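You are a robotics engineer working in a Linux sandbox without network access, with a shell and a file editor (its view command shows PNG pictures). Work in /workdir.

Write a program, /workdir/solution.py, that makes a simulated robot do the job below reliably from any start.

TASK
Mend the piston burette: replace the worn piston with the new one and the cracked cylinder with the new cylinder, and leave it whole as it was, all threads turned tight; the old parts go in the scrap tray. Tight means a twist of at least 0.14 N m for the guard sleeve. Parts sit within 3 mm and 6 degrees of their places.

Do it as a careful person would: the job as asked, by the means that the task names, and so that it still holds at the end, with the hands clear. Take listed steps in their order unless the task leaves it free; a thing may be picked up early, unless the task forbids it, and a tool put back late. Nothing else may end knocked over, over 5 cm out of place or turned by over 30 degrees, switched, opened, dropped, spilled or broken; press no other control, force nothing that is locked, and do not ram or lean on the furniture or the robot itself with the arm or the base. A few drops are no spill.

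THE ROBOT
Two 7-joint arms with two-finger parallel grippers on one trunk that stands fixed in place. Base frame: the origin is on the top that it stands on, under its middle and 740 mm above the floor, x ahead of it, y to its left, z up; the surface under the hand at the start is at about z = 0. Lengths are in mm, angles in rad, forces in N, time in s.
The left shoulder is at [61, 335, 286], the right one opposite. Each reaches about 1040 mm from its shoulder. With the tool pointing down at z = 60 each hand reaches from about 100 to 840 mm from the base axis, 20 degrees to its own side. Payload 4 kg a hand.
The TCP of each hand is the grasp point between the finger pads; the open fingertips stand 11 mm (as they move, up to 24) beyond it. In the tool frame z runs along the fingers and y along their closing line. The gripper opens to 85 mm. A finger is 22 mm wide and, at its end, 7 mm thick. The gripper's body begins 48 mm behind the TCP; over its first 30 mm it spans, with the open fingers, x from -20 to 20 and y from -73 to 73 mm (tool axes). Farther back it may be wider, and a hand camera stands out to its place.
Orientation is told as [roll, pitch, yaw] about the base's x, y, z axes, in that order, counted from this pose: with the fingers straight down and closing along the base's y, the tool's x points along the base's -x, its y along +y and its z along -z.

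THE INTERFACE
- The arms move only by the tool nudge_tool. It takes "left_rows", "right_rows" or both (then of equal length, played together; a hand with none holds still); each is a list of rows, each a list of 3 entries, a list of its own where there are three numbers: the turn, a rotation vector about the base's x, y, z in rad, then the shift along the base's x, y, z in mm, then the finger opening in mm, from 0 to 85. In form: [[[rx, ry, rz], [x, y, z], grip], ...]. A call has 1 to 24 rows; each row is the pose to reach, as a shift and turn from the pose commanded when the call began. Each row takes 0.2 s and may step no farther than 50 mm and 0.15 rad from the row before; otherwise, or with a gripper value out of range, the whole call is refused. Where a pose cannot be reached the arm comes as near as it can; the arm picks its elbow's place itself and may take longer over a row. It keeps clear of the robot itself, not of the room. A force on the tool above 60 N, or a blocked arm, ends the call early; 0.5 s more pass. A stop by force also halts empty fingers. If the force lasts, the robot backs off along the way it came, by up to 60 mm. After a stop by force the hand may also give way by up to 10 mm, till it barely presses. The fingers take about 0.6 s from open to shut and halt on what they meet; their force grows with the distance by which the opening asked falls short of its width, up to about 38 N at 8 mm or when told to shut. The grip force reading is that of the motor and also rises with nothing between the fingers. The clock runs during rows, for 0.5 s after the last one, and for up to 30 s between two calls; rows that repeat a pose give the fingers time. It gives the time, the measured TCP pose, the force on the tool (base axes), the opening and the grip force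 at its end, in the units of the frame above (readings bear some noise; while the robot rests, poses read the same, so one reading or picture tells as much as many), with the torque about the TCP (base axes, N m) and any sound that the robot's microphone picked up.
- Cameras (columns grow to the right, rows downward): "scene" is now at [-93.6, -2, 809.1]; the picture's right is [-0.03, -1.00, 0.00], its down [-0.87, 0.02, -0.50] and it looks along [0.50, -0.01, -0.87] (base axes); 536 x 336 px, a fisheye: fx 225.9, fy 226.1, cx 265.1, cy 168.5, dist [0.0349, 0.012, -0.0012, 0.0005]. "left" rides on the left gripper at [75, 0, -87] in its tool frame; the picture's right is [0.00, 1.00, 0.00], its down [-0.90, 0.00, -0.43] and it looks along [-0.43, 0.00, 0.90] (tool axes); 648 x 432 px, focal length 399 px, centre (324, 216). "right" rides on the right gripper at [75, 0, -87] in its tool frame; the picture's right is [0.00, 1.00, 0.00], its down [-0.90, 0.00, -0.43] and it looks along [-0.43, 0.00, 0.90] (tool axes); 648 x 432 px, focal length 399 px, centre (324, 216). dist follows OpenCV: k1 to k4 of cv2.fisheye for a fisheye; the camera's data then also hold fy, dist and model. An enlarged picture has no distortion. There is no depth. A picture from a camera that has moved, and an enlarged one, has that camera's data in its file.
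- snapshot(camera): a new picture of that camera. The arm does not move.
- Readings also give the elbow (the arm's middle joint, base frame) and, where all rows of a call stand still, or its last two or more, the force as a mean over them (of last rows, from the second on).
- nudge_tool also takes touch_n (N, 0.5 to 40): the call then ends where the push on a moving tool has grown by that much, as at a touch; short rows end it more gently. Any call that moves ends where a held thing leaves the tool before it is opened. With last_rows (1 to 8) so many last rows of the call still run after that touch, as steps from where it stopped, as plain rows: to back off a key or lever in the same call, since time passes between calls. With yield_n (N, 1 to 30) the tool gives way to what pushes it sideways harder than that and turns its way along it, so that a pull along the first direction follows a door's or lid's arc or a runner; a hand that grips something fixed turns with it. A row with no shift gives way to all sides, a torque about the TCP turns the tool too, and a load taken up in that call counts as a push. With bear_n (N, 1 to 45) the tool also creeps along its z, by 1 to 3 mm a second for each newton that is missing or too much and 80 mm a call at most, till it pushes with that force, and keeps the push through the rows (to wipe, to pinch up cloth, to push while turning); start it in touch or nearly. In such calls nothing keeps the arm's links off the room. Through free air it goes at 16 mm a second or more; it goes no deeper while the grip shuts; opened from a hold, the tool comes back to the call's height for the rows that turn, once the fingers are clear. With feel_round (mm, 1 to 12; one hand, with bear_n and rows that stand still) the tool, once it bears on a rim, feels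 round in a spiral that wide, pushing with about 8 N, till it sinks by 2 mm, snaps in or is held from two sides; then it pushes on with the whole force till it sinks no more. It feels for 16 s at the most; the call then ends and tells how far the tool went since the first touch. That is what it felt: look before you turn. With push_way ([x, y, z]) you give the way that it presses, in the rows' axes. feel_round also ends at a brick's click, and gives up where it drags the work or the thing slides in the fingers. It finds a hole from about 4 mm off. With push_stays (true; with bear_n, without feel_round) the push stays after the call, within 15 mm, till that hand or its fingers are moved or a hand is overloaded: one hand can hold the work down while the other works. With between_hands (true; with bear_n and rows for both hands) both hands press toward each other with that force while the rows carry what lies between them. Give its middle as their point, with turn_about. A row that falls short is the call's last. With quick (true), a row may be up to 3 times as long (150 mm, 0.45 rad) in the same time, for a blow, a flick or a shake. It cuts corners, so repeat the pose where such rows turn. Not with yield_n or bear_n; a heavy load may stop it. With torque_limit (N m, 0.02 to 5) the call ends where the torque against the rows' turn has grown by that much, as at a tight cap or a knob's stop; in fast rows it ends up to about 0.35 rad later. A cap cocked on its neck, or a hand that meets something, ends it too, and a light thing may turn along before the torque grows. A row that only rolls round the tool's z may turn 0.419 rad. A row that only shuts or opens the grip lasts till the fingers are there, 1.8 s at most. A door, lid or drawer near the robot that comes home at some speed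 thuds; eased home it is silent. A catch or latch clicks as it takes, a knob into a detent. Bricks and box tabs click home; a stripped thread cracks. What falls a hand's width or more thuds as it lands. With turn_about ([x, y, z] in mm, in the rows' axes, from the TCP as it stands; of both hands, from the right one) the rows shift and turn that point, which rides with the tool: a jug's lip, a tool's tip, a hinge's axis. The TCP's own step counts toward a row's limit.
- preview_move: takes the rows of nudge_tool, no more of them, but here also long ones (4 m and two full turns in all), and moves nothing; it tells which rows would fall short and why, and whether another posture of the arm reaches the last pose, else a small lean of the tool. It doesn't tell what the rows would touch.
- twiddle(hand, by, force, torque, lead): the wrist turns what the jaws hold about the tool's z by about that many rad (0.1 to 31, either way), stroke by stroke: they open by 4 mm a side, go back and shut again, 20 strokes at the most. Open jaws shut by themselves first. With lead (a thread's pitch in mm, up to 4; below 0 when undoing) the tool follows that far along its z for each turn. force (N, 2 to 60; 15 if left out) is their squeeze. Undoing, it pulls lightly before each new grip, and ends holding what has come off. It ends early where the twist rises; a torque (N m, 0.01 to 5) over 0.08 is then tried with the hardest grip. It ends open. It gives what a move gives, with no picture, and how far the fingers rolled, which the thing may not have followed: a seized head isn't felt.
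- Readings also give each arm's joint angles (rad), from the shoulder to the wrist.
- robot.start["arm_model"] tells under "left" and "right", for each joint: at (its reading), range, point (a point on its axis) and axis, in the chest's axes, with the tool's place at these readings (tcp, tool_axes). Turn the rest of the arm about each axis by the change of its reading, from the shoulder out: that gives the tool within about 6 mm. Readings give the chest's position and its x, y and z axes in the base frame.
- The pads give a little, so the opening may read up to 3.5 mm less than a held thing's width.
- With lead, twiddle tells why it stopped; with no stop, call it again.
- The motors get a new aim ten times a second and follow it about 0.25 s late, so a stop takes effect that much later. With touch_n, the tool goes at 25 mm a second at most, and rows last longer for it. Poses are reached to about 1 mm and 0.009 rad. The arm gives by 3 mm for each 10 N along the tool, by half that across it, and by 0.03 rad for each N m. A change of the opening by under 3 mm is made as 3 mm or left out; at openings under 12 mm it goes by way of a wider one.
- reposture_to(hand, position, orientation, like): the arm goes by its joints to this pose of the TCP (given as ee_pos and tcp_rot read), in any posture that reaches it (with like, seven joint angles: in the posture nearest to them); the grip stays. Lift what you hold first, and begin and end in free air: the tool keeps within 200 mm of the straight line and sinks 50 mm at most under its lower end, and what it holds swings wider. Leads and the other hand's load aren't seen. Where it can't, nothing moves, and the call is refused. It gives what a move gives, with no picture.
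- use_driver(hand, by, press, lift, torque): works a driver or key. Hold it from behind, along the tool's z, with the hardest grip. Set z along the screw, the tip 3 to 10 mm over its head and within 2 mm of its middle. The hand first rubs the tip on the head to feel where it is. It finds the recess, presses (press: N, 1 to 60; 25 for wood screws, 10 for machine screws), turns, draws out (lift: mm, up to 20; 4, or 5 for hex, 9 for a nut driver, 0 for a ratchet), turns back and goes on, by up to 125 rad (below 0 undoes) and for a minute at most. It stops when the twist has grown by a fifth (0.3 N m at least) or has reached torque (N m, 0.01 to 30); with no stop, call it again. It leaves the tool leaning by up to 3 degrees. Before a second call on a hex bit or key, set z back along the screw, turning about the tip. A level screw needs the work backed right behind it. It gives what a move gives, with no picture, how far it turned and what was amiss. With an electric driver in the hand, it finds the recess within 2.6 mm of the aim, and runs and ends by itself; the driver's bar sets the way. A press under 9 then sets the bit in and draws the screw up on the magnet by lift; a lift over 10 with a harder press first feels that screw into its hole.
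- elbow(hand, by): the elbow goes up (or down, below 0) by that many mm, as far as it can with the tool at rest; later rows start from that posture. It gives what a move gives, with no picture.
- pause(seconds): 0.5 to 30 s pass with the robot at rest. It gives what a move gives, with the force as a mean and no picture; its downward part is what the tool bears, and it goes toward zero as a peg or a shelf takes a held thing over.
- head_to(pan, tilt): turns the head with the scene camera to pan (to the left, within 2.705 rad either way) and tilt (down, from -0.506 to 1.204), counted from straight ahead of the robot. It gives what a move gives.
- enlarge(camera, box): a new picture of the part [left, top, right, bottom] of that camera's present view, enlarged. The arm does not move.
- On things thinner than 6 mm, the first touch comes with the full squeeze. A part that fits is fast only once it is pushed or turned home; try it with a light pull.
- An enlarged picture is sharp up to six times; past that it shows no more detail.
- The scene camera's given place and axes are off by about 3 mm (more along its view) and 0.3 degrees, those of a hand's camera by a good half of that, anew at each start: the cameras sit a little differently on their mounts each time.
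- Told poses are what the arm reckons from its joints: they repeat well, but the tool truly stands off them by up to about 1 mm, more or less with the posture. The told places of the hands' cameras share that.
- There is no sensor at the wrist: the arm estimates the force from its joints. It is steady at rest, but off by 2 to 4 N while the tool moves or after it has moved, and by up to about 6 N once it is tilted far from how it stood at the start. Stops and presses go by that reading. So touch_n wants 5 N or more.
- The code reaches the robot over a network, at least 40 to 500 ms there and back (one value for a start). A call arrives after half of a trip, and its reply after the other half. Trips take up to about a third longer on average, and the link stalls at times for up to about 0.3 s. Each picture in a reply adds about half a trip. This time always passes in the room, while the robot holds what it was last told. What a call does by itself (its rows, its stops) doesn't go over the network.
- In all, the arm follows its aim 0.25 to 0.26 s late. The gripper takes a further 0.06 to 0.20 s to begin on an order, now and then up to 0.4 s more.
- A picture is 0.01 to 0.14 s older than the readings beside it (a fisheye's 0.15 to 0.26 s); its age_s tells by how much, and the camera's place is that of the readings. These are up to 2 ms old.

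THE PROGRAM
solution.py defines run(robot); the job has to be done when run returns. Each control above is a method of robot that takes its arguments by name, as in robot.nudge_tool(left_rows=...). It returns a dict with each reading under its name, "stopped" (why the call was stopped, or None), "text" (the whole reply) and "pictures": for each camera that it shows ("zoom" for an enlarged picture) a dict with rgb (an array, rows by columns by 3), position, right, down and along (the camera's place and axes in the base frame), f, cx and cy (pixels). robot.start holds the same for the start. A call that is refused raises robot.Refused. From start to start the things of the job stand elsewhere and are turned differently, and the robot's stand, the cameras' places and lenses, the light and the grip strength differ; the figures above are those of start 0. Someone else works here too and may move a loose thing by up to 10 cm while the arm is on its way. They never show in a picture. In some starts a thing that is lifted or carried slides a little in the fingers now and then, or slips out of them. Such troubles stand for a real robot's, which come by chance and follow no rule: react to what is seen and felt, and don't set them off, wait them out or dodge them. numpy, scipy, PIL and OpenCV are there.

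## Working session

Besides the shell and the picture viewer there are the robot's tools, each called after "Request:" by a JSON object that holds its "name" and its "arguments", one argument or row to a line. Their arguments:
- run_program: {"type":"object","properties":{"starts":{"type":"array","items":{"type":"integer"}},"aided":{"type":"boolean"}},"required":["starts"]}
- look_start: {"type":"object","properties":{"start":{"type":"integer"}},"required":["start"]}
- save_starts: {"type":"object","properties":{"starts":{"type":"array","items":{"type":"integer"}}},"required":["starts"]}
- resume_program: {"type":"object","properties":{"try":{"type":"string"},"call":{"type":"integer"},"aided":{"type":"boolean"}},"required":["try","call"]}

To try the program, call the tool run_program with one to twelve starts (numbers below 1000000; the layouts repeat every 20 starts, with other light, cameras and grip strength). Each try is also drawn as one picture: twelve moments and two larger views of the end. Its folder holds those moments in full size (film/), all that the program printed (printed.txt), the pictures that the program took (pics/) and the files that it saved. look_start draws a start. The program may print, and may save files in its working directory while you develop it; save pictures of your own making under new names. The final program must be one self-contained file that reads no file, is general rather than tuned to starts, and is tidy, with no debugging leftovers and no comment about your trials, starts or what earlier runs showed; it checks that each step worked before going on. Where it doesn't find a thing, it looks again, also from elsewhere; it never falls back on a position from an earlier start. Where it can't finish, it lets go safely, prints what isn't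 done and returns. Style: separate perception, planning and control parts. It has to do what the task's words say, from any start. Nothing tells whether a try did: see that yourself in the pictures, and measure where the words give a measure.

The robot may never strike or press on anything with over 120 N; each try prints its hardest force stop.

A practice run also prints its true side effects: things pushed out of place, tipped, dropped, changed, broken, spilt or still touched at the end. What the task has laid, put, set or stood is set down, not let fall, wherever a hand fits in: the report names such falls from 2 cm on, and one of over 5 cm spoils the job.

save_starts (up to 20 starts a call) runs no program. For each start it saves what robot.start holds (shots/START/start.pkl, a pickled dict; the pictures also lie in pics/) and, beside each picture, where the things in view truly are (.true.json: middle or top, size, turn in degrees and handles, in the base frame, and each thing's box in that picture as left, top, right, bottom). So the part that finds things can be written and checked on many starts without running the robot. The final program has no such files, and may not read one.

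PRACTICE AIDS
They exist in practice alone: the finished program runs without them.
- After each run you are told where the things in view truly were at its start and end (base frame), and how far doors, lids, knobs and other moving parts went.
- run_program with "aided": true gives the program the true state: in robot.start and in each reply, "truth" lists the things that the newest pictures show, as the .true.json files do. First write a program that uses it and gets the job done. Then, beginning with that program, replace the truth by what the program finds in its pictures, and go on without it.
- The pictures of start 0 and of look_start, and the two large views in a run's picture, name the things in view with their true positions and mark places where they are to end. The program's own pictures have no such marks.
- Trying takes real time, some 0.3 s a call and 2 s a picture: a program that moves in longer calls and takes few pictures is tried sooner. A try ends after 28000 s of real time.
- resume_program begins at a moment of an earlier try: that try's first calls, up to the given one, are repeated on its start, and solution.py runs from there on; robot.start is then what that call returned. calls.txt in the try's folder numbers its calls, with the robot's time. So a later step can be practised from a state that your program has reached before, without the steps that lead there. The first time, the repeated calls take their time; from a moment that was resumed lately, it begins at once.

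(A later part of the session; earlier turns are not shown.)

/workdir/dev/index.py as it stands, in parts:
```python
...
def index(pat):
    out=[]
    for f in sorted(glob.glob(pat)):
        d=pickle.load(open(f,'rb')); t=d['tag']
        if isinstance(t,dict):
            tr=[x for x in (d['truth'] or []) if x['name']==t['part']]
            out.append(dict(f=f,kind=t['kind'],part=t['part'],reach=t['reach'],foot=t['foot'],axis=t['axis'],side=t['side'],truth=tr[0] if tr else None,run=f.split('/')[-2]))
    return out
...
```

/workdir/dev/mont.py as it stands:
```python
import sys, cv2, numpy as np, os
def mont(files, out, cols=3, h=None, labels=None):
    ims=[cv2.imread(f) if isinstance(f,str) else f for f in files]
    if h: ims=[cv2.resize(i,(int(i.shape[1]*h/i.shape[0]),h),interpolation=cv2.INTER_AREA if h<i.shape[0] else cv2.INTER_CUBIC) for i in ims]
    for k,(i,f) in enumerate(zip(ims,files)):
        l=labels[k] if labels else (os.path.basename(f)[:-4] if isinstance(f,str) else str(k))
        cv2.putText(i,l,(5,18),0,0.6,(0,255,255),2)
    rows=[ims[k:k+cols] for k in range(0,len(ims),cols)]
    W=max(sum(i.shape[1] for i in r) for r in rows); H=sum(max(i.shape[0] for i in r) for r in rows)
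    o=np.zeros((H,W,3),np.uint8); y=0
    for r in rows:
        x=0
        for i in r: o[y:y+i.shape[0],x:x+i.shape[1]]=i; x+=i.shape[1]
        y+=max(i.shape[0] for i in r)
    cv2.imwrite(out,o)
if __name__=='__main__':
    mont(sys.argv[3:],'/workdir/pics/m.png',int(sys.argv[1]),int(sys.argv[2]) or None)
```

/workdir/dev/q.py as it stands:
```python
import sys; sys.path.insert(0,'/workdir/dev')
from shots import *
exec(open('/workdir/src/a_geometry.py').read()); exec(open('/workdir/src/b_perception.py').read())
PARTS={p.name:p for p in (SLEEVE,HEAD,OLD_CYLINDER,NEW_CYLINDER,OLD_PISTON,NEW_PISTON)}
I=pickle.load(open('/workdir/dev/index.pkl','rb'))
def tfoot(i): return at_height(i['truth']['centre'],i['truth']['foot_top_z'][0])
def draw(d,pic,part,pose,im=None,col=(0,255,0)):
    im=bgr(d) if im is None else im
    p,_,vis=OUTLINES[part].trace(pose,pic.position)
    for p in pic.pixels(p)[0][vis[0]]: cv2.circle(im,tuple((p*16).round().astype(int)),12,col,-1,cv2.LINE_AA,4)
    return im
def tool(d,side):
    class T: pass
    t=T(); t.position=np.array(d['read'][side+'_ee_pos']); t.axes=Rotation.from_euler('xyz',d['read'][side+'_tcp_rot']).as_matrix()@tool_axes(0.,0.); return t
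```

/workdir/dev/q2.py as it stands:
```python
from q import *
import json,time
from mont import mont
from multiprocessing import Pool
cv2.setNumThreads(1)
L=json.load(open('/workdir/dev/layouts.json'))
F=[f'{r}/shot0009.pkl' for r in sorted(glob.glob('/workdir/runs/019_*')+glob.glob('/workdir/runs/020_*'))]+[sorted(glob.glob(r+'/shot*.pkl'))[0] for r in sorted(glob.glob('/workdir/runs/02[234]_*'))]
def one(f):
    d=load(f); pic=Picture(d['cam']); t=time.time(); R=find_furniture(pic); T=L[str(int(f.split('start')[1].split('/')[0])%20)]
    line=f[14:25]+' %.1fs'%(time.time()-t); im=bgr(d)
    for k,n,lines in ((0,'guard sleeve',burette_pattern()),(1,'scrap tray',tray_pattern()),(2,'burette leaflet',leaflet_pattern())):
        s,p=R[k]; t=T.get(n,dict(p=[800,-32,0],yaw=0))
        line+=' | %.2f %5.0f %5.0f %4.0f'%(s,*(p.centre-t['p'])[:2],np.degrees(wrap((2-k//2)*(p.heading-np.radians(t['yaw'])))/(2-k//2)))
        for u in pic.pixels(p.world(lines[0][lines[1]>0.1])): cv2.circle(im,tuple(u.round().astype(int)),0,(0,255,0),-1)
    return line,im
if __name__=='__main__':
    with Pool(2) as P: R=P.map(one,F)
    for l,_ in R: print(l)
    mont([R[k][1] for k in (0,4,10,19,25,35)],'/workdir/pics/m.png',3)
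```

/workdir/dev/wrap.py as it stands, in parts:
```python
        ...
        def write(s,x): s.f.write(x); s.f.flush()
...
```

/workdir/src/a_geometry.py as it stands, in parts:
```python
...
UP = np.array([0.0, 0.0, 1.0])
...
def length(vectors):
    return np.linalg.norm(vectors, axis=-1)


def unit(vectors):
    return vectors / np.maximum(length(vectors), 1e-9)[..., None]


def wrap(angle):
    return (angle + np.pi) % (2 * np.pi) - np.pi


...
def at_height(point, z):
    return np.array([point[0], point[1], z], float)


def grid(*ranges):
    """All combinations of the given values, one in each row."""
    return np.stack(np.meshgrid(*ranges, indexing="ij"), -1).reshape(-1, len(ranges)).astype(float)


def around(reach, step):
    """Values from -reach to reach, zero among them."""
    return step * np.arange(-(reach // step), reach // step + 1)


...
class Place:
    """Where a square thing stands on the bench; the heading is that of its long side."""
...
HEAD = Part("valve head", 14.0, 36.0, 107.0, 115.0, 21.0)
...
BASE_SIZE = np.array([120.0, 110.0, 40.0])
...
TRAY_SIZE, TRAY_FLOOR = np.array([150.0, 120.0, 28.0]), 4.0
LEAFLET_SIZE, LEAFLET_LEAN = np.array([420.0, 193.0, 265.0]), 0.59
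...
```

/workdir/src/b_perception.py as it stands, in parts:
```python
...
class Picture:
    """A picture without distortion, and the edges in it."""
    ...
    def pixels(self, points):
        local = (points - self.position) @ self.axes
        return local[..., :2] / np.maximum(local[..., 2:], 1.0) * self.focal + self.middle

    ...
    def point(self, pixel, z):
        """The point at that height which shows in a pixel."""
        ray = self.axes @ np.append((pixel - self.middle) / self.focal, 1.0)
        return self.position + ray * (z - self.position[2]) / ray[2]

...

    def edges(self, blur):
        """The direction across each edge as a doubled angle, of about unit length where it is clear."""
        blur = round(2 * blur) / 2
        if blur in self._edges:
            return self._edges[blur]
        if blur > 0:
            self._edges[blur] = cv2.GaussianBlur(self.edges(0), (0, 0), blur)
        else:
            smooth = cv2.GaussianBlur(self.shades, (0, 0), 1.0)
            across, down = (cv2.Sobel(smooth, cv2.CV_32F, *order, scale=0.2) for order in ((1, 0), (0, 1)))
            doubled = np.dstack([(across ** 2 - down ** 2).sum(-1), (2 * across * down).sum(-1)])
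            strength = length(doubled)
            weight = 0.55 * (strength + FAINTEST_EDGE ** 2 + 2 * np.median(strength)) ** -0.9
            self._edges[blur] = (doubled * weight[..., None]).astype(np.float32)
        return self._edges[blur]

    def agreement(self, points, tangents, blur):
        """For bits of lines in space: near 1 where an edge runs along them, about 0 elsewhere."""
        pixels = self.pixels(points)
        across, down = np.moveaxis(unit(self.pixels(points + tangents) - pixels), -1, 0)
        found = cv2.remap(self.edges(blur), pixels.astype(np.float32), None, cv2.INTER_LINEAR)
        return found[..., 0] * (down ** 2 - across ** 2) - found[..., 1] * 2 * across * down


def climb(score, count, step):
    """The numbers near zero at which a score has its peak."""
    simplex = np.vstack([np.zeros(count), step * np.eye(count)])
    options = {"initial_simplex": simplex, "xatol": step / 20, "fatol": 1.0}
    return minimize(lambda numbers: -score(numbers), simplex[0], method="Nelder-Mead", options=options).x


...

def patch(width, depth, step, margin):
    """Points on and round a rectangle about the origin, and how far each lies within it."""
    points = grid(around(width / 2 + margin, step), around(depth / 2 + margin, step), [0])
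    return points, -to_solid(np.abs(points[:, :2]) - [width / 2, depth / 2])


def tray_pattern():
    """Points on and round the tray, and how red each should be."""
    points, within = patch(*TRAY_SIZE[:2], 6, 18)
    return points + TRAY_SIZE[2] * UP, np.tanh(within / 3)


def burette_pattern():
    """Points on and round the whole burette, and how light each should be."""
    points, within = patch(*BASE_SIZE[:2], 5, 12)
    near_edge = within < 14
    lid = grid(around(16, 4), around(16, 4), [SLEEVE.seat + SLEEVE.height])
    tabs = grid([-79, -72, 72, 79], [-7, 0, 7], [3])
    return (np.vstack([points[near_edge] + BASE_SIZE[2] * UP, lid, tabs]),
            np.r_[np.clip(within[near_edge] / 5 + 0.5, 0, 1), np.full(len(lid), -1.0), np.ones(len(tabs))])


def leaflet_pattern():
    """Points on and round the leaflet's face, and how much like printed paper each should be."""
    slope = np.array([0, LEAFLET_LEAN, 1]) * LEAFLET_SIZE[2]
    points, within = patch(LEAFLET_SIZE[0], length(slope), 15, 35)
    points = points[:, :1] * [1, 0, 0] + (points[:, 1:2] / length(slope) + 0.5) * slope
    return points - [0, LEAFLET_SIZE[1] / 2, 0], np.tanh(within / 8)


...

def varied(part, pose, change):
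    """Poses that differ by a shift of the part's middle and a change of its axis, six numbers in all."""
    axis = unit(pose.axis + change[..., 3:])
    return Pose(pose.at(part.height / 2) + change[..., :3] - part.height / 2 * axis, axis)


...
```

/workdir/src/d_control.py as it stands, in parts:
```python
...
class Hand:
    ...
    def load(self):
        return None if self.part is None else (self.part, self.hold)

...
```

```bash
cd /workdir; python3 - <<'E'
s=open('src/b_perception.py').read()
i=s.index('def patch('); j=s.index('def varied(')
s=s[:i]+'''class Panel:
    """A flat rectangle that belongs to a square thing, given by its middle and half of two sides."""

    def __init__(self, middle, along, across):
        half = np.array([along, across], float)
        corners = middle + np.array([[1, 1], [-1, 1], [-1, -1], [1, -1]]) @ half
        sides = np.roll(corners, -1, axis=0) - corners
        self.middle, self.size = middle, length(half[0])
        self.border = (corners + np.linspace(0.05, 0.95, 20)[:, None, None] * sides).reshape(-1, 3)
        self.tangents = np.tile(unit(sides), (20, 1))
        shares = grid(*2 * [[-1.2, -1.1, -0.9, -0.75, -0.3, 0.3, 0.75, 0.9, 1.1, 1.2]])
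        self.area, inside = middle + shares @ half, np.abs(shares).max(-1) < 1
        self.contrast = unit(inside - inside.mean())

    def scores(self, picture, values, places, blur):
        """For rows of x, y and turn along the rim: how well edges follow the border, and values fill it."""
        turns = Rotation.from_rotvec(np.outer(-places[:, 2] / self.size, UP)).as_matrix()
        centres = places[:, None] * [1, 1, 0]
        found = picture.sample(values, picture.pixels(centres + self.area @ turns))
        edges = picture.agreement(centres + self.border @ turns, self.tangents @ turns, blur)
        return (edges.mean(-1) + unit(found - found.mean(-1, keepdims=True)) @ self.contrast) / 2

    def locate(self, picture, values, guesses, reach):
        """The best place within reach of one of the guesses, after its score."""
        def score(place, blur):
            return self.scores(picture, values, place[None], blur)[0]

        step, fits = reach / 6, []
        headings = np.arange(0, 2 * np.pi * self.size, max(step, 4))
        for x, y, _ in guesses:
            places = grid(x + around(reach, step), y + around(reach, step), headings)
            rough = np.concatenate([self.scores(picture, values, batch, step / 4)
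                                    for batch in np.array_split(places, 20)])
            for place in places[np.argsort(-rough)[:6]]:
                for blur in (step / 5, 0.5):
                    place = place + climb(lambda change: score(place + change, blur), 3, step / 2 + 1)
                fits.append((score(place, 0.5), Place(at_height(place, 0), wrap(place[2] / self.size))))
        return max(fits, key=lambda fit: fit[0])


BASE_TOP = Panel(BASE_SIZE[2] * UP, *np.diag(BASE_SIZE / 2)[:2])
TRAY_RIM = Panel(TRAY_SIZE[2] * UP, *np.diag(TRAY_SIZE / 2)[:2])
LEAFLET_RISE = np.array([0, LEAFLET_LEAN, 1]) * LEAFLET_SIZE[2] / 2
LEAFLET_FACE = Panel(LEAFLET_RISE - [0, LEAFLET_SIZE[1] / 2, 0], [LEAFLET_SIZE[0] / 2, 0, 0], LEAFLET_RISE)


def blobs(values, size, count):
    """The pixels at which patches of about that size stand out most."""
    values = cv2.GaussianBlur(values, (0, 0), size) - cv2.GaussianBlur(values, (0, 0), 2 * size)
    rows, columns = np.nonzero(values == ndimage.maximum_filter(values, 4 * size))
    return np.c_[columns, rows][np.argsort(-values[rows, columns])[:count]]


def find_furniture(picture):
    """The burette, the scrap tray and the leaflet in a view of the whole bench, each after its score."""
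    def guesses(values, size, count, z):
        return [picture.point(pixel, z) for pixel in blobs(values, size, count)]

    red, light, blue = (np.ascontiguousarray(channel) for channel in np.moveaxis(picture.shades, -1, 0))
    redness, blueness = red - np.maximum(light, blue), blue - np.maximum(light, red)
    paper = ndimage.grey_closing(light, 7)
    ink = cv2.GaussianBlur((paper - light) * (paper > np.percentile(light, 75)), (0, 0), 3)
    return (BASE_TOP.locate(picture, light, guesses(blueness, 2, 6, HEAD.seat + HEAD.height), 9),
            TRAY_RIM.locate(picture, redness, guesses(redness, 12, 1, TRAY_SIZE[2]), 20),
            LEAFLET_FACE.locate(picture, paper + 3 * ink, guesses(ink, 30, 1, LEAFLET_RISE[2]), 80))


'''+s[j:]
s=s.replace('''    def edges(self, blur):''','''    @staticmethod
    def sample(values, pixels):
        return cv2.remap(values, pixels.astype(np.float32), None, cv2.INTER_LINEAR)

    def edges(self, blur):''').replace('cv2.remap(self.edges(blur), pixels.astype(np.float32), None, cv2.INTER_LINEAR)','self.sample(self.edges(blur), pixels)')
open('src/b_perception.py','w').write(s)
s=open('dev/q2.py').read()
s=s.replace("burette_pattern()","BASE_TOP").replace("tray_pattern()","TRAY_RIM").replace("leaflet_pattern()","LEAFLET_FACE").replace("lines[0][lines[1]>0.1]","lines.border")
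open('dev/q2.py','w').write(s)
E
cd dev; OMP_NUM_THREADS=1 python3 q2.py
```

```text
019_start20 2.3s | 0.78     2     4    1 | 1.03     1     7    0 | 0.83     1     5    0
019_start21 2.1s | 0.75    -1     8    0 | 1.05    -4     6    0 | 0.45   147    52 -165
019_start22 2.2s | 0.81     2     2    0 | 1.05    -1     7    0 | 0.90     4     3   -0
019_start23 2.1s | 0.85    -2     3   -0 | 1.01    -5     5    0 | 0.47    67     5   11
019_start24 2.2s | 0.82     5    -3    0 | 1.03    -2    -2    0 | 1.00     2    -4   -0
019_start25 2.2s | 0.84     6     1   -1 | 1.05     3     2   -0 | 0.84     7     0    0
019_start26 2.2s | 0.83     5    -0   -1 | 1.07     1     0   -1 | 0.38   135   145 -178
019_start27 1.9s | 0.75     3     5   -0 | 1.05     1     8   -0 | 0.89     7     6   -0
019_start28 2.2s | 0.79    -0     5   -0 | 1.03    -2     3   -0 | 0.42   148   124  169
019_start29 2.0s | 0.74     4    -2   -0 | 1.03     0     1   -0 | 0.44    93    24   -1
020_start30 2.2s | 0.83     2     4    2 | 1.08     3     1    0 | 0.84     5     6    1
020_start31 2.1s | 0.79    -5     1    0 | 1.05    -7     1    0 | 0.42    69    17   26
020_start32 2.1s | 0.73     3    -5   -1 | 1.02    -1    -0   -0 | 0.93     4    -6    0
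020_start33 2.2s | 0.78     9    -1   -1 | 1.06     3    -0    0 | 0.89     2    -3   -1
020_start34 2.1s | 0.78    -2     3    0 | 1.02    -4     5    1 | 0.48   137    19 -173
020_start35 2.2s | 0.76     5    -1    0 | 0.99     3    -0   -0 | 0.49   143    33 -172
020_start36 2.1s | 0.75     4     3   -0 | 1.01     1     8   -0 | 0.50   137    34 -169
020_start37 2.2s | 0.79     5     5   -1 | 1.07     2     7   -0 | 0.87     6     7    1
020_start38 2.3s | 0.77     6    -3    0 | 1.03     5    -1    0 | 0.51   119    29 -177
020_start39 2.2s | 0.79     4     4    0 | 1.03    -3     5   -0 | 1.05     6     3   -1
022_start20 2.2s | 0.79     2     4    0 | 1.02     2     7   -0 | 0.51    58    15    3
023_start21 2.2s | 0.75    -2     8    0 | 1.05    -4     7   -0 | 0.44   142   110  176
023_start22 2.2s | 0.81     3     2   -0 | 1.04    -0     7   -0 | 0.89     3     3   -0
023_start23 2.2s | 0.87    -2     3   -0 | 1.01    -5     5    1 | 0.47    65     6   11
023_start24 2.2s | 0.83     4    -3   -0 | 1.02     0    -1   -0 | 1.01     1    -3   -0
023_start25 2.2s | 0.84     7     1   -1 | 1.05     3     2   -0 | 0.53    35    -1   11
023_start26 2.1s | 0.83     6    -0   -1 | 1.07     1    -0   -0 | 0.81     7    -2    1
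023_start27 2.2s | 0.76     3     5   -0 | 1.05     1     7   -0 | 0.89     8     6    0
023_start28 2.4s | 0.80     0     4   -1 | 1.03    -3     3   -0 | 0.43   149   123  169
024_start24 2.3s | 0.83     3    -2    0 | 1.03     0    -1   -1 | 1.01     2    -3   -0
024_start25 2.3s | 0.84     7     1   -1 | 1.06     3     2   -0 | 0.53    37     1   10
024_start29 2.3s | 0.73     2    -2    0 | 1.04     0     1   -0 | 0.48    97    32    2
024_start30 2.2s | 0.82     2     4    2 | 1.08     4     2    1 | 0.61    42    27  -13
024_start31 2.2s | 0.79    -6     1    0 | 1.05    -7     2   -0 | 0.41    61    42   24
024_start32 2.1s | 0.73     2    -5   -1 | 1.02    -2    -1   -0 | 0.93     3    -7   -0
024_start33 2.2s | 0.76     8    -1   -1 | 1.06     3    -0    0 | 0.89     6    -3   -1
024_start34 2.1s | 0.76    -2     2    0 | 1.01    -3     5    0 | 0.47   137    27 -173
024_start35 2.2s | 0.76     5    -1    0 | 1.00     3    -0   -0 | 0.50   137    32 -172
024_start36 2.2s | 0.73     5     3    0 | 1.01     1     7   -0 | 0.85     8     3   -0
024_start37 2.3s | 0.78     5     5   -0 | 1.08     2     7    0 | 0.89     6     7    0
024_start38 2.2s | 0.77     6    -3    0 | 1.03     6    -1   -0 | 0.51   119    28 -177
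```

```bash
cd /workdir/dev; cat > q5.py <<'E'
from q2 import *
ims=[]
for f in F[::2]:
    pic=Picture(load(f)['cam']); t=L[str(int(f.split('start')[1].split('/')[0])%20)]['burette leaflet']; P=Place(at_height(t['p'],0),np.radians(t['yaw']))
    light=np.ascontiguousarray(pic.shades[...,1]); paper = ndimage.grey_closing(light, 7)
    ink = cv2.GaussianBlur((paper - light) * (paper > np.percentile(light, 75)), (0, 0), 3)
    out=[]
    for v,sz in ((ink,30),(ink,45),(np.minimum(ink,5),45),(np.minimum(ink,5),60)):
        out.append((pic.point(blobs(v,sz,1)[0],132)-P.centre)[:2].round())
    print(f[14:25],*out)
    ims.append(cv2.cvtColor(np.clip(ink*12,0,255).astype(np.uint8),cv2.COLOR_GRAY2BGR))
mont(ims[:8],'/workdir/pics/m.png',4,400)
E
python3 q5.py
```

```text
019_start20 [130.  71.] [80. 25.] [26. 28.] [63. 25.]
019_start22 [96. 79.] [61. 40.] [14. 25.] [17. 25.]
019_start24 [36. 57.] [10. 32.] [-7. 22.] [10. 42.]
019_start26 [161.  92.] [99. 35.] [37. 17.] [40. 11.]
019_start28 [133. 108.] [88. 45.] [22. 31.] [33. 30.]
020_start30 [114. 124.] [72. 56.] [12. 33.] [48. 38.]
020_start32 [124.  68.] [81. 21.] [25. 14.] [43. 14.]
020_start34 [133.  76.] [78. 21.] [22. 23.] [25. 25.]
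020_start36 [146.  68.] [99. 30.] [43. 26.] [65. 27.]
020_start38 [137.  75.] [95. 41.] [35. 30.] [46. 30.]
022_start20 [122.  74.] [69. 14.] [19. 28.] [45. 25.]
023_start22 [90. 82.] [59. 42.] [ 5. 25.] [ 9. 25.]
023_start24 [38. 57.] [ 8. 32.] [-8. 17.] [ 2. 34.]
023_start26 [151.  56.] [79.  0.] [28. 10.] [28.  7.]
023_start28 [136. 108.] [90. 45.] [28. 32.] [35. 33.]
024_start25 [113.  32.] [67. -9.] [27.  5.] [30.  2.]
024_start30 [119. 124.] [73. 53.] [17. 38.] [46. 40.]
024_start32 [127.  68.] [84. 21.] [24. 14.] [43. 14.]
024_start34 [132.  76.] [84. 30.] [24. 28.] [31. 20.]
024_start36 [132.  63.] [85. 20.] [26. 25.] [48. 25.]
024_start38 [139.  75.] [96. 38.] [37. 30.] [47. 33.]
```

View /workdir/pics/m.png

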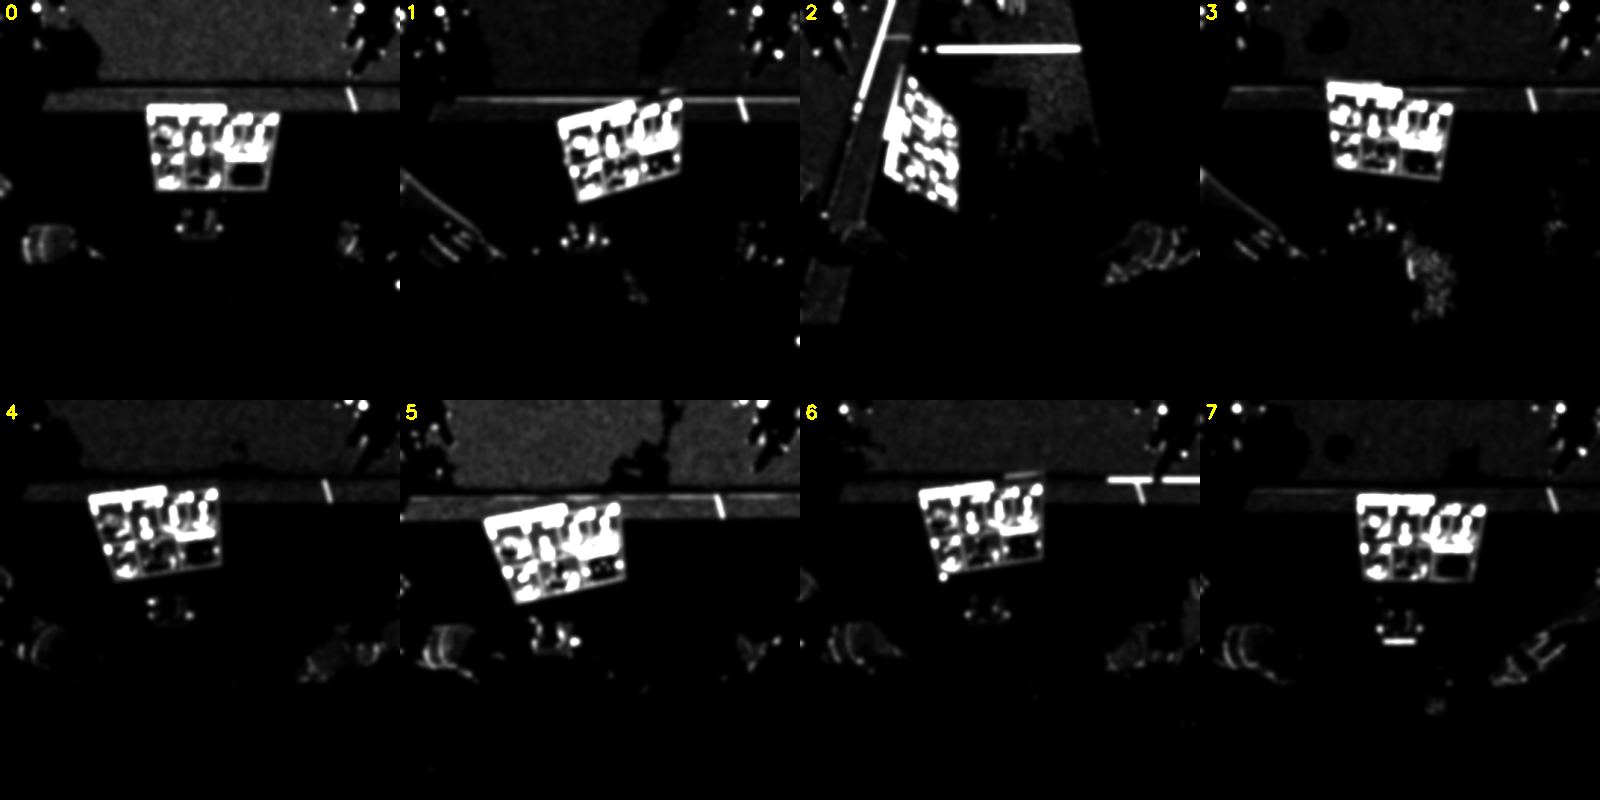

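```bash
cd /workdir; python3 - <<'E'
s=open('src/b_perception.py').read()
s=s.replace("ink = cv2.GaussianBlur((paper - light) * (paper > np.percentile(light, 75)), (0, 0), 3)","ink = cv2.GaussianBlur((paper - light) * (paper > np.median(light)), (0, 0), 3).clip(4, 10)")
s=s.replace("paper + 3 * ink, guesses(ink, 30, 1, LEAFLET_RISE[2]), 80)","paper + 10 * ink, guesses(ink, 40, 2, LEAFLET_RISE[2]), 72)")
open('src/b_perception.py','w').write(s)
E
cd dev; OMP_NUM_THREADS=1 python3 q2.py | cut -d'|' -f1,4 | paste - - 
```

```text
019_start20 2.9s | 0.87    -1     6   -0	019_start21 2.5s | 0.85     4     6   -2
019_start22 2.8s | 0.92     4     3   -0	019_start23 2.5s | 0.98    -1     3    0
019_start24 2.7s | 1.02     2    -4   -0	019_start25 2.5s | 0.86     6     0    0
019_start26 2.7s | 0.94     7    -2    1	019_start27 2.4s | 0.90     6     6   -0
019_start28 2.8s | 0.92     2     4   -0	019_start29 2.5s | 0.92     2    -2   -1
020_start30 2.8s | 0.90     5     6    1	020_start31 2.6s | 0.94    -8     2   -0
020_start32 2.7s | 0.92     4    -6    0	020_start33 2.6s | 0.97     1    -4   -0
020_start34 2.6s | 0.94    -0     3   -0	020_start35 2.7s | 0.91     7    -0   -0
020_start36 2.6s | 0.82     8     3    1	020_start37 2.8s | 0.90     6     7    1
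020_start38 2.6s | 0.94     8    -1   -1	020_start39 2.7s | 1.04     4     2   -1
022_start20 2.6s | 0.87    -0     5    0	023_start21 2.8s | 0.86     2     9    0
023_start22 2.6s | 0.91     2     3    0	023_start23 2.9s | 0.97    -1     3    0
023_start24 2.5s | 1.02     1    -4   -0	023_start25 2.9s | 0.75    -3    -0    1
023_start26 2.6s | 0.82     6    -2    2	023_start27 2.7s | 0.92     7     6    0
023_start28 2.6s | 0.93     2     3   -1	024_start24 2.7s | 1.03     1    -4   -0
024_start25 2.6s | 0.75    -2    -0    0	024_start29 2.9s | 0.92     2    -2   -1
024_start30 2.6s | 0.90     5     5    1	024_start31 2.8s | 0.93    -7     2   -0
024_start32 2.7s | 0.92     4    -7   -0	024_start33 2.8s | 0.96     5    -2   -1
024_start34 2.8s | 0.86    -0     3    0	024_start35 2.7s | 0.92     7    -1   -0
024_start36 2.5s | 0.82     8     2    1	024_start37 2.6s | 0.92     6     6    1
024_start38 2.5s | 0.94     7    -1   -0	
```

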